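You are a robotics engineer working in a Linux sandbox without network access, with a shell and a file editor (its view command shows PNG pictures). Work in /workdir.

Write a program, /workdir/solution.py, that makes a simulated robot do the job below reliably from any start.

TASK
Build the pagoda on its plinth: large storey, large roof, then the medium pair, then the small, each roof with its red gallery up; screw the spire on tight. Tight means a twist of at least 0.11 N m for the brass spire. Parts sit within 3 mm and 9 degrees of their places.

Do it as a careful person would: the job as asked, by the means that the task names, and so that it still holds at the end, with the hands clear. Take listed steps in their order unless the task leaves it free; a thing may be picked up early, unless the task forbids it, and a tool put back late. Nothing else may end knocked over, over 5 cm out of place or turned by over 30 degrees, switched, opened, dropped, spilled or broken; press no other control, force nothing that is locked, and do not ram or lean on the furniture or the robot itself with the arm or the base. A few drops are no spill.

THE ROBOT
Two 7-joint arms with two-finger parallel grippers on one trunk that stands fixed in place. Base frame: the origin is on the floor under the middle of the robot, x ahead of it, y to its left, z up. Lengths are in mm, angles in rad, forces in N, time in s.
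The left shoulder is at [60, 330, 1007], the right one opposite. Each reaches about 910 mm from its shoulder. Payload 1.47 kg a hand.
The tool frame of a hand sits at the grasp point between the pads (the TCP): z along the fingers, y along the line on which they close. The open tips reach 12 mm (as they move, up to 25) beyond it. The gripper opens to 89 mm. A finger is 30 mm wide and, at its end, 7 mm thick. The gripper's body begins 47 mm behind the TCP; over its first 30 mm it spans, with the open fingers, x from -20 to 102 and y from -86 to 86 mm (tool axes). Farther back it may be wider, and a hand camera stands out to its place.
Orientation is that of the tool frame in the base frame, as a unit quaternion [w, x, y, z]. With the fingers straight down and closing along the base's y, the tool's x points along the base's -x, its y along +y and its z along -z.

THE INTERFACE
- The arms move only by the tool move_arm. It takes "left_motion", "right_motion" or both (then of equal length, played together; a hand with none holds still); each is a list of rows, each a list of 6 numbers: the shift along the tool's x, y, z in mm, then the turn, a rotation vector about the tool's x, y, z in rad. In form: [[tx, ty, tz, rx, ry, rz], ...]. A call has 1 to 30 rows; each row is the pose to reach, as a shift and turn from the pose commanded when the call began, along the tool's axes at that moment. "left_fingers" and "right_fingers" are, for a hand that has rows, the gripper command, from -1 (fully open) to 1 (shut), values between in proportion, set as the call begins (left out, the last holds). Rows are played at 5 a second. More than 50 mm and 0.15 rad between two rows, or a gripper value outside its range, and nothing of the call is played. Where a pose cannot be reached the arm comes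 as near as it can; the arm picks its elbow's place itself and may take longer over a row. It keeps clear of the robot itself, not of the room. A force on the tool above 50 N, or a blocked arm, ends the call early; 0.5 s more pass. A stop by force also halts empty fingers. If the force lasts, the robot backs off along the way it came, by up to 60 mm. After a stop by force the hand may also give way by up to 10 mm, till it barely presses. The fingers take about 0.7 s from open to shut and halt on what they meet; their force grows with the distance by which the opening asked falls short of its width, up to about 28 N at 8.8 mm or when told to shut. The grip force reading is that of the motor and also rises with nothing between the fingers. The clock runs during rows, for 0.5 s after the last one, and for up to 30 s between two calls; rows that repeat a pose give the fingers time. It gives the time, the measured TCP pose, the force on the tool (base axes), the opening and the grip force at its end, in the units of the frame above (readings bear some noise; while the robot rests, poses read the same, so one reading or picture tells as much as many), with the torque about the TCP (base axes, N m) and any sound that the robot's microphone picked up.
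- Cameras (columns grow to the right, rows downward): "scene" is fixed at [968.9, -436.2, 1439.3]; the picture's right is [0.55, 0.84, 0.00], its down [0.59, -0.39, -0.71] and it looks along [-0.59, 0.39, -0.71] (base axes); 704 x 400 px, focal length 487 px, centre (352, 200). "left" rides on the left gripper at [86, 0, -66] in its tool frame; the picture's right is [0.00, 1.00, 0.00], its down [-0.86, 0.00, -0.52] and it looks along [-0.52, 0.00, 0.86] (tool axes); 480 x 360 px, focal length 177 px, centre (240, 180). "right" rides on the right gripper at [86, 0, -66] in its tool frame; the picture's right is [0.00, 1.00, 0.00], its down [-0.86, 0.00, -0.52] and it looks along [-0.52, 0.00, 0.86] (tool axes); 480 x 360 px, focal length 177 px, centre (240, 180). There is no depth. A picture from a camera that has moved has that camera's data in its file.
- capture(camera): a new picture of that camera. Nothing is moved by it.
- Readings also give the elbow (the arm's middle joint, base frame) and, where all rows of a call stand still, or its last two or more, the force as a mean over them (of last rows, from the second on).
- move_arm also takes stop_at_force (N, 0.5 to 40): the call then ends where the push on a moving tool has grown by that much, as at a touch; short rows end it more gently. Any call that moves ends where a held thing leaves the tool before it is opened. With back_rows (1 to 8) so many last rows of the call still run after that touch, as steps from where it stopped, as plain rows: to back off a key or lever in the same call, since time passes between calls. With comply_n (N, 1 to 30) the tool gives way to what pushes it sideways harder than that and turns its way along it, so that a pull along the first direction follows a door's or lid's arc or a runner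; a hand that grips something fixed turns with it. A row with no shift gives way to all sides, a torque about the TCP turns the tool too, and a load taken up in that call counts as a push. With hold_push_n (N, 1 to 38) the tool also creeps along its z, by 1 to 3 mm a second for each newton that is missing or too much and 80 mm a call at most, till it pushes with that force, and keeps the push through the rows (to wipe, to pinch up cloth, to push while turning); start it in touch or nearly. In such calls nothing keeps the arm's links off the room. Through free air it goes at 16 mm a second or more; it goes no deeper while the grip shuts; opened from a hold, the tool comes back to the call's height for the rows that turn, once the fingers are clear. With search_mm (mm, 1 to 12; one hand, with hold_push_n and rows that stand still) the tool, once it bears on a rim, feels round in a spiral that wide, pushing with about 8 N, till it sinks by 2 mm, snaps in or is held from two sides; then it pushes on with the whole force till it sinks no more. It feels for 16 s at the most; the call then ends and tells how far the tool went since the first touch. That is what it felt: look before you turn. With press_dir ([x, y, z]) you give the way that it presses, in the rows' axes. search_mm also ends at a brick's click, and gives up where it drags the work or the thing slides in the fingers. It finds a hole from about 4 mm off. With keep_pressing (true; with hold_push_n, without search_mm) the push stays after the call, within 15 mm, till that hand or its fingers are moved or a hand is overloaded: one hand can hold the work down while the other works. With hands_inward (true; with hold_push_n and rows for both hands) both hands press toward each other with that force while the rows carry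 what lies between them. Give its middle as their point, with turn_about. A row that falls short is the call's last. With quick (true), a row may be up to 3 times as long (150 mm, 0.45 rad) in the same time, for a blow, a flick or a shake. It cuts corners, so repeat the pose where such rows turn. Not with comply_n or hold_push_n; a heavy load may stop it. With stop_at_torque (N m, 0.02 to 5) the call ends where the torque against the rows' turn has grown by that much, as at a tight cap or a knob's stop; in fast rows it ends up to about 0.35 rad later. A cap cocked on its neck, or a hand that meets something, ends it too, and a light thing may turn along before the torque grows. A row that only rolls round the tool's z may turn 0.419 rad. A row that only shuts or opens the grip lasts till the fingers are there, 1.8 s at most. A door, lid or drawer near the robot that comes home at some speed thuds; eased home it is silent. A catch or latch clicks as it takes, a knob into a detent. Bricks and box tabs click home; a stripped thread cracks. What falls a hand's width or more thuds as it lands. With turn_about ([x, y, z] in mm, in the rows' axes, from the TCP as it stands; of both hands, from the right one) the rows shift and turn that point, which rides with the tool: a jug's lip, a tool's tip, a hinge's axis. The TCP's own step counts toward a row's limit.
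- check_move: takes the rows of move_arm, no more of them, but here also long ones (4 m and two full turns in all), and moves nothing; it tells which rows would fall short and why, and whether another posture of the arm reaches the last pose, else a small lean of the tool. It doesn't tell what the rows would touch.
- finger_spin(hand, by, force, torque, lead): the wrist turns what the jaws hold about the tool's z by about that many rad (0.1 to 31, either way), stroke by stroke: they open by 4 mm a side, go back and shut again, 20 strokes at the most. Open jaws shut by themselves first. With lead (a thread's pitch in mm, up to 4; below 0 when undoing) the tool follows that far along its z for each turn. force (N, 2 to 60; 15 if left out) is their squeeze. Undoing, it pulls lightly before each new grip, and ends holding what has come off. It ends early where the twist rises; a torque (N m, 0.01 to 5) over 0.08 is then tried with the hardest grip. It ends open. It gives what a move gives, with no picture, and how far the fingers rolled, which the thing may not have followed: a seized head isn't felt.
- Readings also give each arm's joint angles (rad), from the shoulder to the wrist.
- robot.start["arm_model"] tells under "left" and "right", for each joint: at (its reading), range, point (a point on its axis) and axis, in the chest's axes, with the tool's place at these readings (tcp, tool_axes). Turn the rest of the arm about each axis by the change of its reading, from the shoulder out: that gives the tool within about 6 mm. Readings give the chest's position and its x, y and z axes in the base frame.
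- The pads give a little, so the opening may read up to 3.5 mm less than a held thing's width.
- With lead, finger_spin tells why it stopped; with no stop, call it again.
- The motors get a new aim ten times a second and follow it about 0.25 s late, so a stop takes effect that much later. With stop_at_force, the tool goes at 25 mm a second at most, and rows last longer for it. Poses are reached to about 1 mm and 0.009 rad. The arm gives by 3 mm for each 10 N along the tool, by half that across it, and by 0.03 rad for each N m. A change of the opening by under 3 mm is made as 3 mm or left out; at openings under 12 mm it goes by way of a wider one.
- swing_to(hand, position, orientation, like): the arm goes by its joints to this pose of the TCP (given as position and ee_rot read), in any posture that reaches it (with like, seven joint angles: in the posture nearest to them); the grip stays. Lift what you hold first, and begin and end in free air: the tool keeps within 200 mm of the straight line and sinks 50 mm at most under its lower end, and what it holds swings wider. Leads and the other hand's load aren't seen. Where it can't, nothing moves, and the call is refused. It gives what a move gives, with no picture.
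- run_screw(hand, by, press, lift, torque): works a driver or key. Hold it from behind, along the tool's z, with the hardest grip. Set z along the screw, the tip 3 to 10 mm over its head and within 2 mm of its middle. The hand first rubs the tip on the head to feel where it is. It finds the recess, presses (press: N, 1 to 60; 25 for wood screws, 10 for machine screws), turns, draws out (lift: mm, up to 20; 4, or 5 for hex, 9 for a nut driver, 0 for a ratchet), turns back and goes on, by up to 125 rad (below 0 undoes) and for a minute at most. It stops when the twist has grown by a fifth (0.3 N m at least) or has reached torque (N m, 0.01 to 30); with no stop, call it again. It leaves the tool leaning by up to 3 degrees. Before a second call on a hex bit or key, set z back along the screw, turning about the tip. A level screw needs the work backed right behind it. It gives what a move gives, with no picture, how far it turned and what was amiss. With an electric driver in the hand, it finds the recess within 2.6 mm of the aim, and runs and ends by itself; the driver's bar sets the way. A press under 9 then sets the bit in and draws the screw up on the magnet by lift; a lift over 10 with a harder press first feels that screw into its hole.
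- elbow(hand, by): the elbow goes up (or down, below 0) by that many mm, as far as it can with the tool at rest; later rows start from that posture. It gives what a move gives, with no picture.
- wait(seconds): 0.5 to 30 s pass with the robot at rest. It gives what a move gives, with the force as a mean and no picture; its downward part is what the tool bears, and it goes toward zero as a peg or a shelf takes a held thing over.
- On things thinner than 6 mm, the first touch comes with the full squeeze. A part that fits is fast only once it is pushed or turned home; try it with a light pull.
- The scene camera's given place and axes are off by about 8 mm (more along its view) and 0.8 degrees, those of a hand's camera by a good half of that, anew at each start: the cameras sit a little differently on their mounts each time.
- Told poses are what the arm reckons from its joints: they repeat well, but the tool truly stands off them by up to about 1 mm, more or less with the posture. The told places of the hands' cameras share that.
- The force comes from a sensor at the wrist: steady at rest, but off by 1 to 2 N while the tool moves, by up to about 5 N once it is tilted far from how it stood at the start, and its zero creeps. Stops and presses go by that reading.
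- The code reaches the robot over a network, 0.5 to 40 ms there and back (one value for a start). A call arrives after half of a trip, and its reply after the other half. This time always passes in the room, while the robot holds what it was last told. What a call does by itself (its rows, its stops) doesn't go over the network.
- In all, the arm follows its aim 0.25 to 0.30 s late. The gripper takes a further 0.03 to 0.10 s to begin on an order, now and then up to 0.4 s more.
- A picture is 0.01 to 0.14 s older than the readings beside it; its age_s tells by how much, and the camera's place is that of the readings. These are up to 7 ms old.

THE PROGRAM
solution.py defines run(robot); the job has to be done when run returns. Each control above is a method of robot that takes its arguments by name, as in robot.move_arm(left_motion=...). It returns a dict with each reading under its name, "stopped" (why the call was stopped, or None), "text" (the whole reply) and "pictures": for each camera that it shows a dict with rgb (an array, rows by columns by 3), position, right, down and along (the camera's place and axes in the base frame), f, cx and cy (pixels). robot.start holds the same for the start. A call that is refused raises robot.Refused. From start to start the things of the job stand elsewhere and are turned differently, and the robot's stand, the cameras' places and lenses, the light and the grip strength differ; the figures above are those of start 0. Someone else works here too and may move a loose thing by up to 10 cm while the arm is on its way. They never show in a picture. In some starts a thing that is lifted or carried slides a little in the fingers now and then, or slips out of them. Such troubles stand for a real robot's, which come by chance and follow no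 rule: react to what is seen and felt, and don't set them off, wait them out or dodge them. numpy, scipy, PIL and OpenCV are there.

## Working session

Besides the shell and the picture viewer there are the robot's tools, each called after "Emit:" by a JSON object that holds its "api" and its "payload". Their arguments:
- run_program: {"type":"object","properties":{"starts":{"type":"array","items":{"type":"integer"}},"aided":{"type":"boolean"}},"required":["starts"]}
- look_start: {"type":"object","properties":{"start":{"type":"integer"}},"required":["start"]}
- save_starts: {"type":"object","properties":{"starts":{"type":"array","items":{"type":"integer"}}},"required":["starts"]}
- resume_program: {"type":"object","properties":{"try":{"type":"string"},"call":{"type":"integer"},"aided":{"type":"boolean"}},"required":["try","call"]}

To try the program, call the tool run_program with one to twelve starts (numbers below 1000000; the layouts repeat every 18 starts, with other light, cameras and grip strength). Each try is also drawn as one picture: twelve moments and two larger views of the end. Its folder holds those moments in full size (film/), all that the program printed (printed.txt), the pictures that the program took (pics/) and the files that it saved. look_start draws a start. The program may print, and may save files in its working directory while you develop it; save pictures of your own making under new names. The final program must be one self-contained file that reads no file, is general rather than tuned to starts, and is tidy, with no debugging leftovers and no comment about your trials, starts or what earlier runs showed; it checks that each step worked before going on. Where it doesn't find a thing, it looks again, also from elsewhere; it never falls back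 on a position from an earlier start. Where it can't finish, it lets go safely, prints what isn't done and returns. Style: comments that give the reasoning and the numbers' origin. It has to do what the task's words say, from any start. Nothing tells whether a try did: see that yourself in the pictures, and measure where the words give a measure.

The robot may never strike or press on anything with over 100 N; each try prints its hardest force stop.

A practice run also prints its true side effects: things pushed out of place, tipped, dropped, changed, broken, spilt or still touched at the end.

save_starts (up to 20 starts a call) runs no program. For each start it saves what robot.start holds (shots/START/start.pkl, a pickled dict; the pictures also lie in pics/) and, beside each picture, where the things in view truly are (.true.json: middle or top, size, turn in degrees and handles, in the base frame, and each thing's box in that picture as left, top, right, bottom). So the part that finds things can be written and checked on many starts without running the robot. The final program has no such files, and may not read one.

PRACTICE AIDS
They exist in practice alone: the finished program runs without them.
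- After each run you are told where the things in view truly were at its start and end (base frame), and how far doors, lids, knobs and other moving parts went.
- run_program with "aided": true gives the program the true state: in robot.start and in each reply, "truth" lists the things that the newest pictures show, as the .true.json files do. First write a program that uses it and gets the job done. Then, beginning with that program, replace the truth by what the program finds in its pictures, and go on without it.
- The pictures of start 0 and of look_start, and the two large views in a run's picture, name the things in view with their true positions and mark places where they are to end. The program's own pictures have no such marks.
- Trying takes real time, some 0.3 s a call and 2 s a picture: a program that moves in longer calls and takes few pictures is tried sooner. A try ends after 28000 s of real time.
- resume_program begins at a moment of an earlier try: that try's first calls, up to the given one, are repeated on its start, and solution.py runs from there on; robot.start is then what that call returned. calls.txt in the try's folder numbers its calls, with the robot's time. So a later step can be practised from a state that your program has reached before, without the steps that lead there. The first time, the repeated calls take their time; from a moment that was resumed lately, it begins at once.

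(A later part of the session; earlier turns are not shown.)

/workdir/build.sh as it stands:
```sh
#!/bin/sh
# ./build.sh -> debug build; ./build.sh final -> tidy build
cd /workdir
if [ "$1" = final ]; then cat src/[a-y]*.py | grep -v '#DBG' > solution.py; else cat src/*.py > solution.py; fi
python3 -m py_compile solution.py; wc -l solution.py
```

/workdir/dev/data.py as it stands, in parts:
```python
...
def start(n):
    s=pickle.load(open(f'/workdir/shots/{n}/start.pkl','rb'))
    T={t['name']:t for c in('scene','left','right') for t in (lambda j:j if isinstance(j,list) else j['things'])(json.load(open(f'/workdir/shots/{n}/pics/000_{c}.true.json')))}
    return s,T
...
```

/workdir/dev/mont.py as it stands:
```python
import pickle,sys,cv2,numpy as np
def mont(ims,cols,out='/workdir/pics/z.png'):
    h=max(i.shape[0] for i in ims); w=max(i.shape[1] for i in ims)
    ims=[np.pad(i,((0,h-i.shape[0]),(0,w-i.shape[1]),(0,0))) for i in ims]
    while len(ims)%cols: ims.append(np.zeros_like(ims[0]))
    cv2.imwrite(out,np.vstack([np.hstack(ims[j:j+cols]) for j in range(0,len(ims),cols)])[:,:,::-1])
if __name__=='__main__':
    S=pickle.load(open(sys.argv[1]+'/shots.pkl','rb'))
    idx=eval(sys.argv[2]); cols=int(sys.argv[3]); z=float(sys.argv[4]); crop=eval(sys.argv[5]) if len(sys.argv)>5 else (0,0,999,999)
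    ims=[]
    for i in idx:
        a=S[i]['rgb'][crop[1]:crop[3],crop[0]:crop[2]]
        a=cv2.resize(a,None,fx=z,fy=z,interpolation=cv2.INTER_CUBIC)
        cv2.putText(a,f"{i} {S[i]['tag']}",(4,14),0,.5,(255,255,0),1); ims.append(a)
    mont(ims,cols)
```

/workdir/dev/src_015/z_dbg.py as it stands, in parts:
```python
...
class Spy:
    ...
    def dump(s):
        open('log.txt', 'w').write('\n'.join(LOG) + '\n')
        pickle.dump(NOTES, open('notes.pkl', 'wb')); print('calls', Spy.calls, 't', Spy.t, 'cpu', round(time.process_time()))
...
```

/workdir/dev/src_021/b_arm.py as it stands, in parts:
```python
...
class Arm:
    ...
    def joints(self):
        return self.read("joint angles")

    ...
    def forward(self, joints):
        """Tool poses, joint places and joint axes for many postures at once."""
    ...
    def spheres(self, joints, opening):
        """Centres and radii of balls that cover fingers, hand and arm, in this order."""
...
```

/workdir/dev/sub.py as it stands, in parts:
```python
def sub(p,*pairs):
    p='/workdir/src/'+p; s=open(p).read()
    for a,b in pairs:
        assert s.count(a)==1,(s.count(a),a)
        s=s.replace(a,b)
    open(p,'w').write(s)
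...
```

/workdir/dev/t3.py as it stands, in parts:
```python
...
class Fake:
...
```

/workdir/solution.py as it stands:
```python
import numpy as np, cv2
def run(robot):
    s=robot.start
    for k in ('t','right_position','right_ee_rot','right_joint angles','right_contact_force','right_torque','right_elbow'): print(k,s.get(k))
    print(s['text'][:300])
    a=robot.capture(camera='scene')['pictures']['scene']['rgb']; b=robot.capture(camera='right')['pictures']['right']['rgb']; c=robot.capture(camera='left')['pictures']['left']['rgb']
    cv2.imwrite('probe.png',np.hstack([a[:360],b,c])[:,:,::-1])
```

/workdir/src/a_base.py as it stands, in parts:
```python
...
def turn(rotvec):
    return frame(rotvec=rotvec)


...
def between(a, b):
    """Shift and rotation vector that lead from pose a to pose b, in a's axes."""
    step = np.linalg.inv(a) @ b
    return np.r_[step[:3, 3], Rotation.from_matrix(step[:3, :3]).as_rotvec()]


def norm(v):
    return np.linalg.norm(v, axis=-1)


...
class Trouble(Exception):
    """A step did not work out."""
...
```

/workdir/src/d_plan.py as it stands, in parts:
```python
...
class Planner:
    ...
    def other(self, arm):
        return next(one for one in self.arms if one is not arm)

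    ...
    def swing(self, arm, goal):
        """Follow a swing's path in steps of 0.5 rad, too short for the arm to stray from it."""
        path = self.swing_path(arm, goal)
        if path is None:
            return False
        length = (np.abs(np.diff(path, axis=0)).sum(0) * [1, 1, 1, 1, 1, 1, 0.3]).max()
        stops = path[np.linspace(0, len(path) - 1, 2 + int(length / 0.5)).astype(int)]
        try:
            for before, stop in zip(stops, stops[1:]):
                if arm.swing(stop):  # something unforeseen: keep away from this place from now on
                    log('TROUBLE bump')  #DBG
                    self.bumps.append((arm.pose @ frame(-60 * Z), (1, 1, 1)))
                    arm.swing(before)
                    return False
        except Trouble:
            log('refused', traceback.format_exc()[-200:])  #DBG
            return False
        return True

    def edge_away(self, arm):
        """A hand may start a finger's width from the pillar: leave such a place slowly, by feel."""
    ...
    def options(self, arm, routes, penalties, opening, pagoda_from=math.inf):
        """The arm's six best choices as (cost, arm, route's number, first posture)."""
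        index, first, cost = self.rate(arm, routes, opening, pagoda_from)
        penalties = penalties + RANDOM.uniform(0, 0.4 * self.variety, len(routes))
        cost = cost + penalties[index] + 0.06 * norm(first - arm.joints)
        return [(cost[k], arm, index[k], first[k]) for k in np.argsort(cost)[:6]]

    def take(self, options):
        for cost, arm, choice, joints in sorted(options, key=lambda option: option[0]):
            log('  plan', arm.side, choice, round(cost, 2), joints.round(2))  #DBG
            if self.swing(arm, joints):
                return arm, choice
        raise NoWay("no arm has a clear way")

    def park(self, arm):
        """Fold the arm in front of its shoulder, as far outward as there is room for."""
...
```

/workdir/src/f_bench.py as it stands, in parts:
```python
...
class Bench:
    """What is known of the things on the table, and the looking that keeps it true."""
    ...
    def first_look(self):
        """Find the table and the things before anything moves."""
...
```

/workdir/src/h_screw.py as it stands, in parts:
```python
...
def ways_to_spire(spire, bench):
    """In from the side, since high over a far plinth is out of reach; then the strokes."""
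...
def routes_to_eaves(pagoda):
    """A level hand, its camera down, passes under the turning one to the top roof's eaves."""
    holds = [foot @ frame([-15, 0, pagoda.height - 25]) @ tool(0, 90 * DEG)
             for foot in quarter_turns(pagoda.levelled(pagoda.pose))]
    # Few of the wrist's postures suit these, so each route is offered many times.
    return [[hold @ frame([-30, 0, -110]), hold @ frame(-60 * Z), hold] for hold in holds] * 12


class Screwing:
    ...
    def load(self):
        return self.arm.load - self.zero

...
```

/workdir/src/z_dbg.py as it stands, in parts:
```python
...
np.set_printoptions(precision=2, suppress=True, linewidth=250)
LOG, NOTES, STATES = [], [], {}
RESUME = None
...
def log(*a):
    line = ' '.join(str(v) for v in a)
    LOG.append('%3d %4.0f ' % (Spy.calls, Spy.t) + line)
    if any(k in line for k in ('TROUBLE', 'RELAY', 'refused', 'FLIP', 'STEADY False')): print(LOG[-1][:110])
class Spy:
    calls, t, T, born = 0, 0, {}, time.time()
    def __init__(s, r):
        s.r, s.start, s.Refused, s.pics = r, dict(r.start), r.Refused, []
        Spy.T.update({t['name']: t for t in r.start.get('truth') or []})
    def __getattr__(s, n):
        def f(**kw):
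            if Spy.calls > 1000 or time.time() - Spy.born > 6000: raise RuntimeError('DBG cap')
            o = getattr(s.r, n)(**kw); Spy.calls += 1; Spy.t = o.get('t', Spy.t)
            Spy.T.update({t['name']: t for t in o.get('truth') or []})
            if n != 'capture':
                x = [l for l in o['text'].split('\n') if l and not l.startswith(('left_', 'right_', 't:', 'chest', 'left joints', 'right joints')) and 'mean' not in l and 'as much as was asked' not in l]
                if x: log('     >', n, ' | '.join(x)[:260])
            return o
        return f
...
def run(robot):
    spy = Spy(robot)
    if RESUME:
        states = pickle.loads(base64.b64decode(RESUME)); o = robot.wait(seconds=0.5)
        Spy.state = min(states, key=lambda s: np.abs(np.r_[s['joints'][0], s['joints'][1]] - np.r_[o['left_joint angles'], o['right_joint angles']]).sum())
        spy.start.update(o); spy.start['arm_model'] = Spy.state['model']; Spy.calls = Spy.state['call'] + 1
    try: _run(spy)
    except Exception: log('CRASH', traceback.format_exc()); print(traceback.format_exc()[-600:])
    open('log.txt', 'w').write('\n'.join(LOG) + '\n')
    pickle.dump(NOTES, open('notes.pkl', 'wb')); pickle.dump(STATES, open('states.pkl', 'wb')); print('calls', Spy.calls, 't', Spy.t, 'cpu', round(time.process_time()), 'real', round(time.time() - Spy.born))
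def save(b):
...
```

```bash
cd /workdir && python3 - <<'E'
import sys; sys.path.insert(0,'dev')
from sub import *
sub('z_dbg.py',
("""            o = getattr(s.r, n)(**kw); Spy.calls += 1;""","""            if n == 'swing_to':
                was = Spy.J.get(kw['hand'] + '_joint angles', s.start[kw['hand'] + '_joint angles']); oth = 'left' if kw['hand'] == 'right' else 'right'
                SWINGS.append([kw['hand'], was, kw['like'], None, Spy.J.get(oth + '_joint angles', s.start[oth + '_joint angles'])])
            o = getattr(s.r, n)(**kw); Spy.J.update({k: v for k, v in o.items() if 'joint' in k})
            if n == 'swing_to':
                SWINGS[-1][3] = got = o[kw['hand'] + '_joint angles']
                if np.abs(np.subtract(got, kw['like'])).max() > 0.3: log('ASTRAY', np.array(kw['like']), np.array(got))
            Spy.calls += 1;"""),
("LOG, NOTES, STATES = [], [], {}","LOG, NOTES, STATES, SWINGS = [], [], {}, []"),
("    calls, t, T, born = 0, 0, {}, time.time()","    calls, t, T, born, J = 0, 0, {}, time.time(), {}"),
("('TROUBLE', 'RELAY', 'refused', 'FLIP', 'STEADY False')): print(LOG[-1][:110])","('TROUBLE', 'RELAY', 'refused', 'FLIP', 'STEADY False', 'ASTRAY')): print(LOG[-1][:110])"),
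("    pickle.dump(NOTES,","    pickle.dump(SWINGS, open('swings.pkl', 'wb')); pickle.dump(NOTES,"))
sub('d_plan.py',("log('refused', traceback.format_exc()[-200:])","log('refused', arm.side, before, stop)"))
E
python3 - <<'E'
import sys; sys.path.insert(0,'/workdir/dev')
from data import *
s,T=start(69); print(np.array(s['arm_model']['right']['range']).T, np.array(s['arm_model']['left']['range']).T)
E
grep -n "state\|plan\|refused\|TROUBLE" runs/030_start61/log.txt | sed -n '14,60p' | cut -c1-120; grep -n "state\|plan\|refused\|TROUBLE" runs/030_start65/log.txt | sed -n '18,70p' | grep -v Trouble | cut -c1-120
```

```text
[[-3.05 -2.02 -3.05 -0.05 -3.05 -1.66 -3.05]
 [ 3.05  2.06  3.05  3.16  3.05  3.11  3.05]] [[-3.05 -2.02 -3.05 -0.05 -3.05 -1.66 -3.05]
 [ 3.05  2.06  3.05  3.16  3.05  3.11  3.05]]
69:127  224   state 127
70:127  224   plan right 188 2.13 [ 0.81 -0.29 -0.41  2.22 -0.34  1.15 -1.7 ]
82:150  262   state 150
83:150  262   plan right 188 1.29 [ 0.99  0.23 -0.24  1.64 -0.11  1.41 -0.88]
94:171  304   state 171
95:171  304   plan right 78 0.9 [ 0.77  0.57 -0.05  1.15 -0.08  1.54 -0.73]
103:192  346   state 192
104:192  346   plan right 14 0.15 [ 1.65  0.93 -2.69  2.35  0.36  1.66  0.57]
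105:195  350   plan right 12 0.88 [ 1.66  0.48 -1.38  1.76  0.49  1.31  0.6 ]
108:203  366   plan left 28 0.43 [-1.03 -1.24  1.93  1.71 -0.61  0.93 -1.08]
109:206  371 refused ^^^
111:    raise Trouble(f"the robot refused a move ({refusal})") from refusal
112:<run_path>.Trouble: the robot refused a move (it found no way there; nothing moved)
114:206  371   plan left 24 0.43 [-1.03 -1.24  1.93  1.71 -0.61  0.93 -1.08]
115:206  371 refused ^^^
117:    raise Trouble(f"the robot refused a move ({refusal})") from refusal
118:<run_path>.Trouble: the robot refused a move (it found no way there; nothing moved)
120:206  371   plan left 32 0.43 [-1.03 -1.25  1.93  1.71 -0.6   0.93 -1.09]
121:207  374 refused ^^^
123:    raise Trouble(f"the robot refused a move ({refusal})") from refusal
124:<run_path>.Trouble: the robot refused a move (it found no way there; nothing moved)
126:207  374   plan left 32 0.43 [-1.03 -1.25  1.93  1.71 -0.6   0.93 -1.09]
127:210  379 refused ^^^
129:    raise Trouble(f"the robot refused a move ({refusal})") from refusal
130:<run_path>.Trouble: the robot refused a move (it found no way there; nothing moved)
132:210  379   plan left 20 0.43 [-1.02 -1.26  1.92  1.71 -0.59  0.92 -1.09]
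133:210  379 refused ^^^
135:    raise Trouble(f"the robot refused a move ({refusal})") from refusal
136:<run_path>.Trouble: the robot refused a move (it found no way there; nothing moved)
138:210  379   plan left 28 0.43 [-1.02 -1.27  1.91  1.72 -0.57  0.92 -1.1 ]
139:210  379 refused ^^^
141:    raise Trouble(f"the robot refused a move ({refusal})") from refusal
142:<run_path>.Trouble: the robot refused a move (it found no way there; nothing moved)
144:211  380   plan left 15 0.12 [-1.19 -0.84  0.3   2.36  0.22  1.59 -0.29]
145:211  380 refused ^^^
147:    raise Trouble(f"the robot refused a move ({refusal})") from refusal
148:<run_path>.Trouble: the robot refused a move (it found no way there; nothing moved)
150:211  380   plan left 15 0.12 [-1.55 -0.95  0.48  2.34  0.39  1.68 -0.51]
151:214  384 TROUBLE no arm has a clear way
152:216  388   plan right 35 0.55 [-0.09  0.2   0.55  1.47 -0.11  1.5  -0.93]
155:227  402   state 227
156:227  402   plan right 12 0.38 [ 0.04 -0.91 -0.43  2.35 -0.34  1.65 -2.7 ]
157:231  411   plan right 18 1.21 [ 1.25  0.12 -0.92  1.88  0.1   1.19 -0.45]
160:238  424   plan left 24 0.19 [-0.95 -1.5   1.74  1.74 -0.2   0.83 -1.33]
161:239  427 refused ^^^
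163:    raise Trouble(f"the robot refused a move ({refusal})") from refusal
164:<run_path>.Trouble: the robot refused a move (it found no way there; nothing moved)
78:143  249   plan right 260 2.78 [-1.8   0.31  2.22  2.28 -0.39  0.65  0.23]
98:180  314   state 180
99:180  314   plan right 16 0.15 [-1.7  -1.01  0.54  2.33  0.46  1.73 -1.66]
100:185  330   plan left 248 2.24 [ 0.22 -0.06  0.32  2.15  0.03  0.61 -0.01]
112:207  377   state 207
113:207  377   plan left 78 1.39 [ 0.19 -0.05  0.04  2.02  0.17  1.16  1.61]
123:231  426   state 231
124:231  426   plan left 14 0.18 [-1.27 -0.85  0.34  2.36  0.25  1.61 -1.38]
125:236  435   plan left 10 0.88 [-0.25  0.55  0.83  1.39 -0.4   1.37 -0.71]
128:243  447   plan right 4 0.49 [-0.92 -1.65  1.67  2.18 -0.11  0.15 -1.34]
129:245  450 refused ^^^
134:245  450   plan right 32 0.49 [-0.92 -1.65  1.67  2.18 -0.11  0.15 -1.34]
135:246  452 refused ^^^
140:246  452   plan right 20 0.49 [-0.92 -1.65  1.67  2.18 -0.11  0.15 -1.34]
141:246  452 refused ^^^
146:246  452   plan right 44 0.49 [-0.92 -1.65  1.67  2.18 -0.12  0.15 -1.33]
147:246  452 refused ^^^
152:246  452   plan right 8 0.49 [-0.92 -1.65  1.67  2.18 -0.12  0.15 -1.33]
153:246  452 refused ^^^
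158:246  452   plan right 28 0.49 [-0.92 -1.64  1.67  2.18 -0.13  0.15 -1.32]
159:246  452 refused ^^^
164:247  453   plan right 16 0.08 [-1.3  -0.86  0.36  2.36  0.27  1.61 -1.4 ]
165:249  456 TROUBLE no arm has a clear way
166:251  460   plan left 6 0.71 [-0.03  0.67  1.03  1.01 -0.57  1.72 -2.52]
169:260  472   state 260
170:260  472   plan left 14 0.11 [-0.44 -0.8  -0.16  2.37 -0.12  1.57 -0.9 ]
171:263  479   plan left 10 1.43 [ 0.17  0.43  0.22  1.41 -0.1   1.31 -0.87]
174:270  492   plan right 20 0.56 [-0.92 -1.65  1.67  2.17 -0.12  0.15 -1.34]
175:272  496 refused ^^^
180:272  496   plan right 20 0.56 [-0.92 -1.64  1.66  2.17 -0.16  0.15 -1.3 ]
181:272  496 refused ^^^
186:272  496   plan right 20 0.56 [-0.92 -1.62  1.66  2.17 -0.21  0.15 -1.26]
187:272  496 refused ^^^
192:272  496   plan right 20 0.56 [-0.92 -1.62  1.66  2.17 -0.22  0.15 -1.26]
193:272  496 refused ^^^
```

```bash
cd /workdir && cat > dev/e10.py <<'E'

CORN=[(426,-380),(480,-335),(428,-385),(378,-285),(478,-285),(378,-185),(278,-335),(378,-335),(378,-285),(478,-335),(328,-335),(478,-235),(378,-185),(478,-235),(428,-185),(378,-235),(378,-185),(378,-235)]
def run(robot):
    global log, RANDOM
    log = lambda *a: None
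    b = Bench(robot); b.first_look(); pl = b.planner; D = []; t0 = time.time()
    RANDOM = np.random.default_rng(int(abs(b.arms[0].joints[0]) * 1000))
    old = Arm.swing
    def sw(arm, j):
        pose = arm.forward(j[None])[0][0]
        try: c = robot.check_move(**{arm.side + '_motion': [between(arm.pose, pose).tolist()]})['text']
        except robot.Refused as e: c = 'REF ' + str(e)
        D.append([arm.side, arm.joints, j, None, pl.other(arm).joints, c, None])
        r = old(arm, j); D[-1][3] = arm.joints; D[-1][6] = r
        if np.abs(arm.joints - j).max() > 0.5: raise Trouble('astray')
        return r
    Arm.swing = sw
    pl.edge_away(b.arms[1])
    while len(D) < 330 and time.time() - t0 < 1000:
        arm = b.arms[RANDOM.integers(2)]; k = RANDOM.integers(4); B = b.pagoda
        B.pose = B.pose @ turn(RANDOM.uniform(0, 1.6) * Z)
        try:
            if k == 0: pl.park(arm)
            elif k <= 2:
                B.height = 176; pl.take(pl.options(arm, routes_to_eaves(B), 0, FULL_OPENING, 1)[:1]); pl.park(arm)
            else:
                B.height = 176; pl.variety = 2; pl.take(pl.options(arm, [r for *_, r in ways_to_spire(b.spire, b)], 0, FULL_OPENING, 1)[:1]); pl.variety = 0
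        except Trouble: pass
    pickle.dump(D, open('swings.pkl', 'wb')); print(len(D), sum(d[3] is None for d in D), sum(d[3] is not None and np.abs(d[3] - d[2]).max() > 0.3 for d in D))
E
./build.sh && cat dev/e10.py >> solution.py
```

```text
2005 solution.py
```

Emit:
{"api": "run_program", "payload": {"starts": [69,61,65,64,67,5], "aided": true}}

```text
start 69: the program ran to its end; ended at 522 s after 667 calls; force stops 0; side effects: none; picture: runs/033_start69/film.png
truly, at the start (base frame, mm): pagoda plinth middle [535.0, 64.0, 853.0], turned -96.0 degrees; large pagoda storey middle [563.0, -168.0, 776.0], turned 51.0 degrees; large pagoda roof middle [561.0, 227.0, 772.0], turned -58.0 degrees; medium pagoda storey middle [436.0, -36.0, 774.0], turned 10.0 degrees; medium pagoda roof middle [530.0, -50.0, 772.0], turned -96.0 degrees; small pagoda storey middle [452.0, -190.0, 772.0], turned 175.0 degrees; small pagoda roof middle [425.0, 137.0, 772.0], turned -178.0 degrees; brass spire middle [403.0, 363.0, 769.0], turned 128.0 degrees; fabric mist bottle middle [610.0, -454.0, 1191.0], turned -100.0 degrees; new paperback middle [708.0, 142.0, 782.0], turned -97.0 degrees; paperback book middle [705.0, 140.0, 768.0], turned -84.0 degrees; recipe card middle [695.0, 310.0, 761.0], turned -86.0 degrees; cassette middle [690.0, -160.0, 764.0], turned -82.0 degrees
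truly, at the end (base frame, mm): pagoda plinth middle [535.0, 64.0, 853.0], turned -96.0 degrees; large pagoda storey middle [563.0, -168.0, 776.0], turned 51.0 degrees; large pagoda roof middle [561.0, 227.0, 772.0], turned -58.0 degrees; medium pagoda storey middle [436.0, -36.0, 774.0], turned 10.0 degrees; medium pagoda roof middle [530.0, -50.0, 772.0], turned -96.0 degrees; small pagoda storey middle [452.0, -190.0, 772.0], turned 175.0 degrees; small pagoda roof middle [425.0, 137.0, 772.0], turned -178.0 degrees; brass spire middle [403.0, 363.0, 769.0], turned 128.0 degrees; fabric mist bottle middle [610.0, -454.0, 1191.0], turned -100.0 degrees
truly, parts that move: right bench drawer slides from 0 (shut) to 320 (open) mm: 0 at the start, 0 to 0 on the way, 0 at the end; disc player play key slides from 0 (shut) to 2 (open) mm: -0 at the start, -0 to -0 on the way, -0 at the end; disc player open catch slides from 0 (shut) to 6 (open) mm: -0 at the start, -0 to -0 on the way, -0 at the end; eject key slides from 0 (shut) to 8 (open) mm: -0 at the start, -0 to -0 on the way, -0 at the end
332 6 3

start 61: the program ran to its end; ended at 564 s after 684 calls; force stops 0; side effects: none; picture: runs/033_start61/film.png
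truly, at the start (base frame, mm): pagoda plinth middle [574.0, -100.0, 853.0], turned -72.0 degrees; large pagoda storey middle [439.0, -145.0, 776.0], turned 83.0 degrees; large pagoda roof middle [539.0, 225.0, 772.0], turned 29.0 degrees; medium pagoda storey middle [597.0, 108.0, 774.0], turned 59.0 degrees; medium pagoda roof middle [571.0, -272.0, 772.0], turned 17.0 degrees; small pagoda storey middle [461.0, -224.0, 772.0], turned 129.0 degrees; small pagoda roof middle [450.0, 0.0, 772.0], turned -85.0 degrees; brass spire middle [525.0, 72.0, 769.0], turned 174.0 degrees; cassette middle [690.0, -260.0, 764.0], turned -82.0 degrees; eject key middle [721.0, -484.0, 905.0], slid to -0.0 (shut 0.0, open 8.0); cassette middle [695.0, -130.0, 764.0], turned -100.0 degrees
truly, at the end (base frame, mm): pagoda plinth middle [574.0, -100.0, 853.0], turned -72.0 degrees; large pagoda storey middle [439.0, -145.0, 776.0], turned 83.0 degrees; large pagoda roof middle [539.0, 225.0, 772.0], turned 29.0 degrees; medium pagoda storey middle [597.0, 108.0, 774.0], turned 59.0 degrees; medium pagoda roof middle [571.0, -272.0, 772.0], turned 17.0 degrees; small pagoda storey middle [461.0, -224.0, 772.0], turned 129.0 degrees; small pagoda roof middle [450.0, 0.0, 772.0], turned -85.0 degrees; brass spire middle [525.0, 72.0, 769.0], turned 174.0 degrees
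truly, parts that move: eject key slides from 0 (shut) to 8 (open) mm: -0 at the start, -0 to -0 on the way, -0 at the end; right bench drawer slides from 0 (shut) to 320 (open) mm: 0 at the start, 0 to 0 on the way, 0 at the end; disc player open catch slides from 0 (shut) to 6 (open) mm: -0 at the start, -0 to -0 on the way, -0 at the end; disc player lid turns from 0 (shut) to 100 (open) degrees: 0.1 at the start, 0.1 to 0.1 on the way, 0.1 at the end; left bench drawer slides from 0 (shut) to 320 (open) mm: 0 at the start, 0 to 0 on the way, 0 at the end
340 3 6

start 65: the program ran to its end; ended at 546 s after 669 calls; force stops 0; side effects: none; picture: runs/033_start65/film.png
truly, at the start (base frame, mm): pagoda plinth middle [640.0, 62.0, 853.0], turned 84.0 degrees; large pagoda storey middle [567.0, -54.0, 776.0], turned -7.0 degrees; large pagoda roof middle [608.0, 185.0, 772.0], turned 100.0 degrees; medium pagoda storey middle [538.0, 296.0, 774.0], turned -6.0 degrees; medium pagoda roof middle [659.0, -61.0, 772.0], turned -102.0 degrees; small pagoda storey middle [533.0, -143.0, 772.0], turned -154.0 degrees; small pagoda roof middle [529.0, 47.0, 772.0], turned -30.0 degrees; brass spire middle [504.0, 210.0, 769.0], turned 174.0 degrees
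truly, at the end (base frame, mm): pagoda plinth middle [640.0, 62.0, 853.0], turned 84.0 degrees; large pagoda storey middle [567.0, -54.0, 776.0], turned -7.0 degrees; large pagoda roof middle [608.0, 185.0, 772.0], turned 100.0 degrees; medium pagoda storey middle [538.0, 296.0, 774.0], turned -6.0 degrees; medium pagoda roof middle [659.0, -61.0, 772.0], turned -102.0 degrees; small pagoda storey middle [533.0, -143.0, 772.0], turned -154.0 degrees; small pagoda roof middle [529.0, 47.0, 772.0], turned -30.0 degrees; brass spire middle [504.0, 210.0, 769.0], turned 174.0 degrees
truly, parts that move: eject key slides from 0 (shut) to 8 (open) mm: -0 at the start, -0 to -0 on the way, -0 at the end; radio rewind key slides from 0 (shut) to 2 (open) mm: -0 at the start, -0 to -0 on the way, -0 at the end; radio volume dial turns from 0 (shut) to 270 (open) degrees: 0 at the start, 0 to 0 on the way, 0 at the end; right bench drawer slides from 0 (shut) to 320 (open) mm: 0 at the start, 0 to 0 on the way, 0 at the end; disc player open catch slides from 0 (shut) to 6 (open) mm: -0 at the start, -0 to -0 on the way, -0 at the end; cassette tray slides from 0 (shut) to 86 (open) mm: 0.3 at the start, 0.3 to 0.3 on the way, 0.3 at the end
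333 1 1

start 64: the program ran to its end; ended at 535 s after 664 calls; force stops 0; side effects: none; picture: runs/033_start64/film.png
truly, at the start (base frame, mm): pagoda plinth middle [510.0, -49.0, 853.0], turned -82.0 degrees; large pagoda storey middle [370.0, -120.0, 776.0], turned -95.0 degrees; large pagoda roof middle [512.0, 73.0, 772.0], turned -94.0 degrees; medium pagoda storey middle [400.0, 118.0, 774.0], turned -58.0 degrees; medium pagoda roof middle [414.0, -227.0, 772.0], turned -179.0 degrees; small pagoda storey middle [544.0, -248.0, 772.0], turned 57.0 degrees; small pagoda roof middle [396.0, -22.0, 772.0], turned 108.0 degrees; brass spire middle [507.0, 175.0, 769.0], turned 112.0 degrees; cassette middle [640.0, -260.0, 764.0], turned -82.0 degrees; cassette middle [645.0, -130.0, 764.0], turned -100.0 degrees; fabric mist bottle middle [560.0, -554.0, 1191.0], turned -100.0 degrees; eject key middle [671.0, -484.0, 905.0], slid to -0.0 (shut 0.0, open 8.0); new paperback middle [658.0, 42.0, 782.0], turned -97.0 degrees; paperback book middle [655.0, 40.0, 768.0], turned -84.0 degrees; cassette middle [730.0, -255.0, 764.0], turned -95.0 degrees; recipe card middle [645.0, 210.0, 761.0], turned -86.0 degrees
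truly, at the end (base frame, mm): pagoda plinth middle [510.0, -49.0, 853.0], turned -82.0 degrees; large pagoda storey middle [370.0, -120.0, 776.0], turned -95.0 degrees; large pagoda roof middle [512.0, 73.0, 772.0], turned -94.0 degrees; medium pagoda storey middle [400.0, 118.0, 774.0], turned -58.0 degrees; medium pagoda roof middle [414.0, -227.0, 772.0], turned -179.0 degrees; small pagoda storey middle [544.0, -248.0, 772.0], turned 57.0 degrees; small pagoda roof middle [396.0, -22.0, 772.0], turned 108.0 degrees; brass spire middle [507.0, 175.0, 769.0], turned 112.0 degrees; fabric mist bottle middle [560.0, -554.0, 1191.0], turned -100.0 degrees
truly, parts that move: eject key slides from 0 (shut) to 8 (open) mm: -0 at the start, -0 to -0 on the way, -0 at the end; right bench drawer slides from 0 (shut) to 320 (open) mm: 0 at the start, 0 to 0 on the way, 0 at the end; disc player play key slides from 0 (shut) to 2 (open) mm: -0 at the start, -0 to -0 on the way, -0 at the end; disc player open catch slides from 0 (shut) to 6 (open) mm: -0 at the start, -0 to -0 on the way, -0 at the end; disc player lid turns from 0 (shut) to 100 (open) degrees: 0.1 at the start, 0.1 to 0.1 on the way, 0.1 at the end
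330 6 7

start 67: the program ran to its end; ended at 527 s after 665 calls; force stops 0; side effects: none; picture: runs/033_start67/film.png
truly, at the start (base frame, mm): pagoda plinth middle [683.0, 66.0, 853.0], turned -180.0 degrees; large pagoda storey middle [576.0, -37.0, 776.0], turned 89.0 degrees; large pagoda roof middle [571.0, 192.0, 772.0], turned 15.0 degrees; medium pagoda storey middle [690.0, 258.0, 774.0], turned 15.0 degrees; medium pagoda roof middle [585.0, -135.0, 772.0], turned -126.0 degrees; small pagoda storey middle [686.0, -36.0, 772.0], turned 160.0 degrees; small pagoda roof middle [566.0, 57.0, 772.0], turned 163.0 degrees; brass spire middle [571.0, 307.0, 769.0], turned 148.0 degrees
truly, at the end (base frame, mm): pagoda plinth middle [683.0, 66.0, 853.0], turned -180.0 degrees; large pagoda storey middle [576.0, -37.0, 776.0], turned 89.0 degrees; large pagoda roof middle [571.0, 192.0, 772.0], turned 15.0 degrees; medium pagoda storey middle [690.0, 258.0, 774.0], turned 15.0 degrees; medium pagoda roof middle [585.0, -135.0, 772.0], turned -126.0 degrees; small pagoda storey middle [686.0, -36.0, 772.0], turned 160.0 degrees; small pagoda roof middle [566.0, 57.0, 772.0], turned 163.0 degrees; brass spire middle [571.0, 307.0, 769.0], turned 148.0 degrees
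truly, parts that move: cassette tray slides from 0 (shut) to 86 (open) mm: 0.3 at the start, 0.3 to 0.3 on the way, 0.3 at the end; disc player open catch slides from 0 (shut) to 6 (open) mm: -0 at the start, -0 to -0 on the way, -0 at the end; right bench drawer slides from 0 (shut) to 320 (open) mm: 0 at the start, 0 to 0 on the way, 0 at the end
331 4 5

start 5: the program ran to its end; ended at 532 s after 677 calls; force stops 1, the hardest at 65 N; side effects: none; picture: runs/033_start5/film.png
truly, at the start (base frame, mm): pagoda plinth middle [578.0, 150.0, 853.0], turned 2.0 degrees; large pagoda storey middle [556.0, 42.0, 776.0], turned -41.0 degrees; large pagoda roof middle [453.0, 185.0, 772.0], turned -169.0 degrees; medium pagoda storey middle [592.0, 275.0, 774.0], turned -158.0 degrees; medium pagoda roof middle [576.0, -76.0, 772.0], turned -179.0 degrees; small pagoda storey middle [462.0, 87.0, 772.0], turned -2.0 degrees; small pagoda roof middle [544.0, 374.0, 772.0], turned 174.0 degrees; brass spire middle [391.0, 309.0, 769.0], turned -155.0 degrees; new paperback middle [708.0, 192.0, 782.0], turned -97.0 degrees
truly, at the end (base frame, mm): pagoda plinth middle [578.0, 150.0, 853.0], turned 2.0 degrees; large pagoda storey middle [556.0, 42.0, 776.0], turned -41.0 degrees; large pagoda roof middle [453.0, 185.0, 772.0], turned -169.0 degrees; medium pagoda storey middle [592.0, 275.0, 774.0], turned -158.0 degrees; medium pagoda roof middle [576.0, -76.0, 772.0], turned -179.0 degrees; small pagoda storey middle [462.0, 87.0, 772.0], turned -2.0 degrees; small pagoda roof middle [544.0, 374.0, 772.0], turned 174.0 degrees; brass spire middle [391.0, 309.0, 769.0], turned -155.0 degrees
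truly, parts that move: right bench drawer slides from 0 (shut) to 320 (open) mm: 0 at the start, 0 to 0 on the way, 0 at the end; disc player play key slides from 0 (shut) to 2 (open) mm: -0 at the start, -0 to -0 on the way, -0 at the end; disc player skip key slides from 0 (shut) to 2 (open) mm: -0 at the start, -0 to -0 on the way, -0 at the end; disc player open catch slides from 0 (shut) to 6 (open) mm: -0 at the start, -0 to -0 on the way, -0 at the end; radio volume dial turns from 0 (shut) to 270 (open) degrees: 0 at the start, 0 to 0 on the way, 0 at the end; radio rewind key slides from 0 (shut) to 2 (open) mm: -0 at the start, -0 to -0 on the way, -0 at the end; eject key slides from 0 (shut) to 8 (open) mm: -0 at the start, -0 to -0 on the way, -0 at the end; radio tuning dial turns from 0 (shut) to 280 (open) degrees: 0 at the start, 0 to 0 on the way, 0 at the end
337 7 7
```

```bash
cd /workdir && cat > dev/t16.py <<'E'
"""what makes swing_to stray or refuse"""
import sys,glob; sys.path.insert(0,'/workdir/dev')
import data; from data import *
from t3 import *
np.set_printoptions(precision=1,suppress=True,linewidth=220)
s,T=start(69); b=Bench(Fake(s)); A={a.side:a for a in b.arms}
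D=[d+[f[19:21]] for f in sorted(glob.glob('/workdir/runs/033_*/swings.pkl')) for d in pickle.load(open(f,'rb'))]
if __name__=='__main__':
  print(D[0][5][:400])
  dev=np.array([9 if d[3] is None else np.abs(d[3]-d[2]).max() for d in D]); print(len(D),np.percentile(dev,[50,90,95,97])*100)
  for d,e in zip(D,dev):
    if e>0.3 or d[6]:
        a=A[d[0]]; P,pl,_=a.forward(np.array([d[2]]))
        c,r=a.spheres(np.array([d[2]]),88); c2,r2=A['left' if d[0]=='right' else 'right'].spheres(np.array([d[4]]),88)
        ap=(norm(c[0][:,None]-c2[0])-r[:,None]-r2).min()
        print(d[0][0],np.array(d[2]),'REF' if d[3] is None else d[3]-d[2],P[0,:3,3].round(-1).astype(int),'ap',int(ap),'STOP' if d[6] else '',d[5][:0])
E
python3 dev/t16.py
```

```text
every row is in reach
2003 [ 2.5  7.8 11.1 25.9]
r [-0.7 -1.3  0.2  2.5  0.6  1.5  0. ] [ 0.6  0.1 -0.1  0.  -0.4 -0.2  0.4] [ 300 -320 1180] ap 337  
r [-0.4 -1.3  0.5  2.2  0.   1.2 -0. ] [ 0.3  0.2 -0.  -0.  -0.3  0.   0.3] [ 310 -240 1290] ap 234  
r [-0.6 -1.4  0.9  2.  -0.1  1.1 -0.4] [ 0.8  0.9  0.  -0.1 -1.   0.5  0.7] [ 350  -70 1300] ap 108  
r [ 1.9  0.   0.1  2.7 -1.7  1.7  0. ] REF [ 140   70 1010] ap 210  
r [-0.1 -1.2  0.7  2.6 -1.6  1.8  0. ] REF [ 190 -360 1380] ap 206  
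r [ 1.9 -0.2  0.1  2.7 -1.7  1.5  0.5] REF [ 140   80 1010] ap 134  
r [ 1.2 -0.9 -0.2  1.6 -2.4  1.2 -0. ] [-0.2  0.3  0.1  0.1  0.1 -0.2 -0. ] [ 290 -470 1720] ap 433 STOP 
r [ 1.1 -0.8  0.5  2.  -1.5  1.4  0.1] REF [ 140  -80 1510] ap 172  
r [ 0.2 -1.4 -0.1  3.  -1.3  0.5 -1.4] [-0.8  0.1  0.4 -0.3 -1.2 -0.9  1.5] [ 380 -330 1160] ap 261  
r [-0.4 -1.5 -0.1  2.6 -2.2  0.1 -0.9] [-0.2  0.   0.1 -0.1 -0.5 -0.1  0.7] [ 270 -430 1390] ap 300  
r [ 1.8 -0.9  0.   2.6 -2.   1.6 -0.1] [-0.8  0.5  0.7 -0.2  3.3 -3.  -2.7] [ 230  -50 1350] ap 370  
r [ 0.6 -1.4 -0.   2.2 -0.9  1.8 -0.7] REF [ 210 -490 1310] ap 566  
r [ 0.9 -0.5  0.9  2.3 -1.5  1.7 -0.8] REF [ 170   10 1280] ap 93  
r [-0.8 -0.9  0.1  1.6 -0.8  1.1 -1.1] REF [ 140 -500 1610] ap 181  
r [ 0.  -1.   0.6  2.5 -0.   0.  -2.1] [ 0.1  0.  -0.1 -0.  -0.5  0.   0.4] [ 370  -30 1290] ap 277  
r [-1.3 -1.4  2.   2.9  0.4 -1.4 -1.9] REF [ 460 -140  940] ap 190  
r [-0.5 -1.3  1.3  2.5 -0.2  1.1 -1.9] REF [ 370 -190 1050] ap 126  
r [-0.6 -1.3  1.4  2.5 -0.5  0.7 -1.3] REF [ 450 -160 1070] ap 119  
r [ 0.6 -1.1 -0.2  2.3 -0.5  1.4 -1.1] [-0.5  0.   0.1  0.   0.3 -0.2 -0.3] [ 330 -370 1240] ap 513  
r [ 1.2 -0.9  0.2  2.7 -2.4  1.7  0.6] [-1.1  0.3  0.8 -0.2  3.3 -3.3 -2.6] [ 240 -110 1390] ap 115  
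r [ 0.4 -0.8  0.2  1.7 -1.4  2.  -0.2] [ 1.4  0.1 -0.3  0.1 -1.3  0.8 -0.5] [ 170 -470 1520] ap 433  
r [ 0.7 -1.4 -0.1  2.3 -0.5  1.8 -1. ] [-1.6  0.5  0.1 -0.3 -2.3 -3.3  1.9] [ 210 -370 1190] ap 459  
l [ 1.3  0.  -1.   2.5 -2.   1.2  0.4] [-0.3 -0.   0.3 -0.   0.   0.  -0. ] [ 580  330 1000] ap 451  
l [-1.1 -1.1  1.   1.7 -0.1  1.6 -0.2] [ 0.4  0.6  0.2 -0.  -0.6  0.2  0.5] [ 390  200 1270] ap 311  
l [-1.1 -0.8  1.3  3.  -1.4  1.1  0.2] REF [ 310  550 1010] ap 131  
r [-0.2 -1.4  0.7  2.7 -0.4  1.3 -0.6] [ 0.4  0.3 -0.2 -0.  -0.3  0.2  0.3] [ 290 -340 1140] ap 126  
r [-0.4 -1.3  1.7  2.6 -0.7  0.4 -0.9] REF [390 -30 940] ap 73  
r [-0.6 -1.   1.8  2.4 -0.9  0.8 -0.8] REF [400 -10 940] ap 136  
r [ 0.3 -1.1  0.4  2.6 -1.7  1.4 -0.2] [ 2.6  1.7 -2.7 -0.2  3.2 -2.8 -2.8] [ 320 -320 1380] ap 397  
r [ 2.4  1.  -1.7  2.1  0.5  0.1 -1.4] REF [ 440  160 1150] ap 154  
r [ 0.3 -0.8  0.3  2.5 -2.4  2.  -0.2] [ 2.5  1.7 -2.8 -0.   0.3 -0.4  0.3] [ 250 -290 1500] ap 255  
r [ 2.4  1.2 -2.3  2.2 -1.6  1.4 -0.1] [ 0.3 -0.3  0.   0.  -0.2  0.4 -0. ] [ 260 -260 1480] ap 124  
r [ 1.8  1.8 -2.3  1.7 -0.7  2.1 -0.4] REF [ 140  -80 1300] ap 104  
r [ 1.7 -0.6 -0.3  2.6 -0.8  2.9  1.1] REF [ 190 -370 1210] ap 121  
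l [-1.  -1.1  1.   1.8 -0.   1.5 -0.2] [ 0.5  0.6  0.1 -0.  -0.6  0.2  0.5] [ 400  210 1250] ap 243  
r [ 0.5 -1.1  0.2  2.2 -1.3  2.1 -0.9] [ 0.5  0.  -0.1 -0.  -0.2  0.4  0.1] [ 200 -480 1330] ap 383  
r [ 0.3 -1.1  0.3  2.6 -1.3  0.9  0.8] [ 0.5  0.1 -0.2 -0.  -0.2  0.4  0.1] [ 370 -280 1270] ap 258  
r [ 0.4 -0.4 -0.1  2.9 -1.3  2.5 -0.6] REF [ 180 -510 1140] ap 292  
r [-1.  -1.4  1.2  2.7 -0.   0.9 -1.6] REF [ 390 -410 1050] ap 235  
r [-0.7 -1.2  0.6  1.9  0.5  1.9 -0.6] [ 0.3  0.2  0.   0.  -0.2 -0.1  0.3] [ 270 -130 1210] ap 221  
r [-0.3 -1.4  0.8  1.6  0.6  2.  -0.8] REF [  40   70 1150] ap 151  
r [-0.3 -1.4  1.2  1.5  0.   1.3 -1.1] REF [  30  210 1240] ap 116  
r [-0.9 -1.3  1.2  2.2  0.  -0.1 -1.3] REF [ 480   70 1270] ap 91  
r [-1.  -1.3  1.3  2.1 -0.4  0.3 -0.9] [ 0.1  0.4  0.1 -0.1 -0.7  0.2  0.4] [ 530  -10 1190] ap 82  
r [-0.5 -0.8  1.1  2.  -1.2  1.5 -2. ] [ 0.3  0.3 -0.  -0.  -0.2  0.3  0.1] [ 400 -160 1340] ap 142  
r [-0.9 -1.3  1.2  2.3 -0.5  1.4 -1.5] [ 0.1  0.3  0.  -0.  -0.2  0.2  0.2] [ 350 -300 1200] ap 68  
r [-1.6 -1.3  1.2  1.2  0.2  1.7 -0.6] [ 0.1  0.4  0.4  0.  -0.5  0.   0.3] [ 520  -90 1210] ap 76  
r [ 1.  -0.4  0.8  2.4 -1.3  1.6 -0.5] REF [ 210   20 1170] ap 155  
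r [ 1.1  0.9  0.4  1.5 -1.6  2.  -0.8] REF [430 130 940] ap 60  
r [ 0.2 -0.8  0.2  2.6 -0.3  2.  -0.3] REF [ 180 -370 1020] ap 274  
l [-1.8  0.6  1.8  2.9  2.3  0.9 -0.1] REF [450 160 940] ap 584  
r [ 1.4  0.8 -0.1  1.5 -1.3  1.7 -0.8] REF [430 130 940] ap 135  
l [-0.9 -1.2  0.8  2.3 -0.3  1.6 -0.5] [ 0.3  0.2 -0.1 -0.  -0.2  0.1  0.3] [ 270  400 1180] ap 138  
l [-1.  -1.3  1.2  2.1 -0.3  1.5 -0.8] [ 0.1  0.4  0.1 -0.  -0.3  0.2  0.3] [ 390  220 1180] ap 91  
l [-1.  -1.4  1.8  1.7 -0.2  1.2 -1.3] REF [450 -20 940] ap 221  
r [ 1.1 -1.4  0.7  2.3 -0.5  2.   0.9] [ 0.4  0.4 -0.  -0.1 -0.1  0.3  0.4] [  70 -250 1220] ap 396  
```

```bash
cd /workdir && cat > /tmp/q.py <<'E'
import sys; sys.path.insert(0,'/workdir/dev')
from t16 import *
print(A['right'].points,A['right'].axes, A['right'].zero)
def seg(p,a,b):
    t=((p-a)@(b-a)/((b-a)@(b-a))).clip(0,1); return norm(p-a-t[...,None]*(b-a))
def feats(side,j,oj):
    a=A[side]; o=A['left' if side=='right' else 'right']
    P,pl,ax=a.forward(np.array([j])); c,r=a.spheres(np.array([j]),88); c=c[0]; pl=pl[0]
    _,plo,_=o.forward(np.array([oj])); plo=plo[0]; c2,r2=o.spheres(np.array([oj]),88)
    mast=(norm(c[:,:2])-r); 
    own=np.minimum(seg(c[:27],pl[1]-270*Z,pl[1]),seg(c[:27],pl[1],pl[3]))-r[:27]
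    oth=np.minimum(seg(c,plo[1]-270*Z,plo[1]),seg(c,plo[1],plo[3]))-r
    fore=(norm(c[:20,None]-c[26:])-r[:20,None]-r[26:]).min()
    ap=(norm(c[:,None]-c2[0])-r[:,None]-r2).min()
    return np.array([mast.min(),own.min(),oth.min(),fore,ap,P[0,2,2]*100,pl[3,0],pl[3,1],pl[3,2],pl[5,0],pl[5,1],pl[5,2]])
dev=np.array([9 if d[3] is None else np.abs(d[3]-d[2]).max() for d in D])
F=np.array([feats(d[0],d[2],d[4]) for d in D]); bad=dev>0.3
print('mast own oth fore ap tz elbow wrist')
for p in (0,0.5,2,10,50,90,98,100): print(p,np.percentile(F[dev<0.12],p,0).astype(int))
for k in np.where(bad)[0][np.argsort(F[bad,0])]: print(D[k][0][0],*F[k].astype(int),'dev %.1f'%dev[k],sep='\t')
pickle.dump((F,dev),open('/tmp/F.pkl','wb'))
E
python3 /tmp/q.py
```

```text
[[  60.  -330.     0. ]
 [  60.  -330.     0. ]
 [   9.8 -421.8  273.7]
 [  48.9 -391.4  291. ]
 [ 317.2 -166.8  321. ]
 [ 317.2 -166.8  321. ]
 [ 374.  -116.3  224. ]] [[ 0.   0.   1. ]
 [-0.9  0.5  0. ]
 [-0.2 -0.3  0.9]
 [-0.6  0.8  0.1]
 [ 0.7  0.7 -0.1]
 [-0.7  0.7  0. ]
 [ 0.   0.  -1. ]] [ 1.1 -0.4 -0.4  2.  -0.1  1.4 -2.4]
mast own oth fore ap tz elbow wrist
0 [ -50   72  126    2   32 -100 -213 -557  991 -260 -706  900]
0.5 [ -27  100  146   57   41 -100 -184 -507 1088  -75 -485  980]
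2 [   7  138  175   87   62 -100 -152 -462 1138   24 -481  995]
10 [  75  182  250  100  132  -99 -123 -397 1203  175 -334 1042]
50 [ 221  238  476  117  386  -66   42  219 1272  295  254 1240]
90 [ 339  271  640  130  589    0  193  357 1302  488  463 1343]
98 [ 391  279  698  139  669   38  273  418 1304  576  528 1453]
100 [ 478  280  776  155  768   80  352  506 1304  689  611 1615]
r	-42	218	207	102	210	21	35	-278	1299	-62	-83	1023	dev 9.0
r	-38	274	154	81	104	20	30	-35	975	265	117	1187	dev 9.0
r	-36	209	188	124	134	1	54	-336	1304	-45	-95	1069	dev 9.0
r	-35	258	176	136	91	21	-83	-84	1094	250	-20	1183	dev 9.0
r	-35	270	167	136	82	11	-58	-70	1091	278	-1	1161	dev 0.7
r	-31	132	247	89	190	0	39	-35	1045	249	-287	918	dev 9.0
l	-30	269	277	111	91	-6	-58	75	1106	273	-10	1182	dev 0.4
l	-30	265	347	106	311	-44	-26	87	1156	255	-2	1346	dev 0.6
r	-30	276	178	101	93	35	-52	-399	1273	-74	-53	1214	dev 9.0
l	-29	265	313	107	243	-47	-28	87	1156	263	12	1334	dev 0.6
r	-26	273	261	103	155	4	-18	-380	1289	-37	-42	1196	dev 9.0
r	-22	268	153	125	68	7	-71	-84	1110	271	-51	1175	dev 0.3
r	-20	201	326	143	235	-30	-61	-70	1086	269	-186	1109	dev 9.0
r	-18	252	239	140	154	-27	-90	-132	1170	209	49	1156	dev 9.0
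r	-17	270	186	130	136	0	-116	-144	1158	145	23	995	dev 9.0
l	-16	268	182	127	221	0	-43	53	1048	228	-152	963	dev 9.0
r	-12	265	193	122	108	-13	-143	-132	1096	105	25	1287	dev 1.0
r	4	234	157	135	73	0	-180	-168	1073	137	-44	991	dev 9.0
r	7	244	204	140	119	-2	-133	-127	1106	210	-58	1087	dev 9.0
r	21	235	211	145	126	-23	-163	-162	1109	166	-40	1102	dev 9.0
r	22	255	189	86	151	-77	-196	-197	1078	-161	58	1315	dev 9.0
l	23	232	352	103	138	-52	-70	110	1160	247	171	1297	dev 0.3
r	25	279	209	114	124	74	-107	-120	1136	209	-94	1284	dev 0.4
r	30	261	155	101	76	-34	102	-51	1103	368	108	1267	dev 0.5
r	30	279	263	116	172	30	-52	-472	1243	-83	-169	1417	dev 9.0
r	44	278	227	131	142	25	-80	-198	1233	206	-2	1284	dev 0.3
l	44	133	220	130	131	24	14	129	1222	239	302	1016	dev 9.0
r	50	279	113	100	135	0	105	-84	1168	187	208	993	dev 9.0
r	51	237	402	106	370	39	101	-516	1235	21	-175	1261	dev 3.3
r	52	257	308	90	221	-93	-117	-145	1157	118	-90	1411	dev 0.3
r	86	204	228	117	115	80	-19	-508	1231	71	-170	1208	dev 3.3
r	101	280	114	89	60	0	160	-95	1159	189	212	994	dev 9.0
r	101	232	291	101	206	54	-199	-282	1145	115	-156	1236	dev 9.0
r	111	213	408	112	337	-81	-135	-142	1130	106	-286	1340	dev 0.6
r	118	275	266	128	181	1	-80	-187	1227	61	-268	1538	dev 9.0
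r	119	255	319	122	234	-51	-181	-204	1127	76	-149	1358	dev 0.3
r	124	223	362	151	277	-6	-164	-301	1200	148	-148	1246	dev 0.5
r	127	103	231	-4	121	21	86	-456	1275	133	-113	1213	dev 9.0
r	142	186	211	117	126	-35	-211	-241	1091	112	-166	1206	dev 0.4
r	142	264	167	122	116	-7	-201	-212	1087	-207	109	1227	dev 9.0
r	155	257	340	85	255	84	-100	-369	1254	193	-177	1271	dev 2.8
r	157	236	469	112	397	45	-165	-392	1191	116	-197	1268	dev 3.2
r	157	208	477	110	396	-39	-101	-562	1099	-175	-277	1291	dev 0.4
r	167	228	502	147	258	0	-179	-379	1176	122	-225	1268	dev 0.5
r	198	279	518	88	433	-21	-115	-390	1239	30	-250	1526	dev 1.4
r	219	256	540	84	383	-31	-146	-429	1197	85	-253	1393	dev 0.5
r	231	205	385	135	300	47	-211	-235	1085	36	-361	1299	dev 0.7
l	240	256	536	128	451	-2	109	306	1299	359	212	1071	dev 0.3
r	243	73	359	88	274	-70	-111	-351	1249	218	-232	1234	dev 9.0
r	243	139	346	141	261	-18	-211	-395	1110	125	-327	1183	dev 1.5
r	275	116	406	51	292	57	13	-360	1299	246	-273	1051	dev 9.0
r	303	188	544	98	459	-86	-147	-519	1105	29	-381	1375	dev 3.3
r	304	275	518	122	433	61	-6	-508	1235	137	-382	1530	dev 0.3
r	327	277	662	97	566	-58	-164	-498	1107	-12	-401	1408	dev 9.0
r	327	268	598	117	513	-77	-143	-467	1175	117	-368	1389	dev 0.5
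l	331	114	548	130	584	0	74	487	1259	278	336	1016	dev 9.0
```

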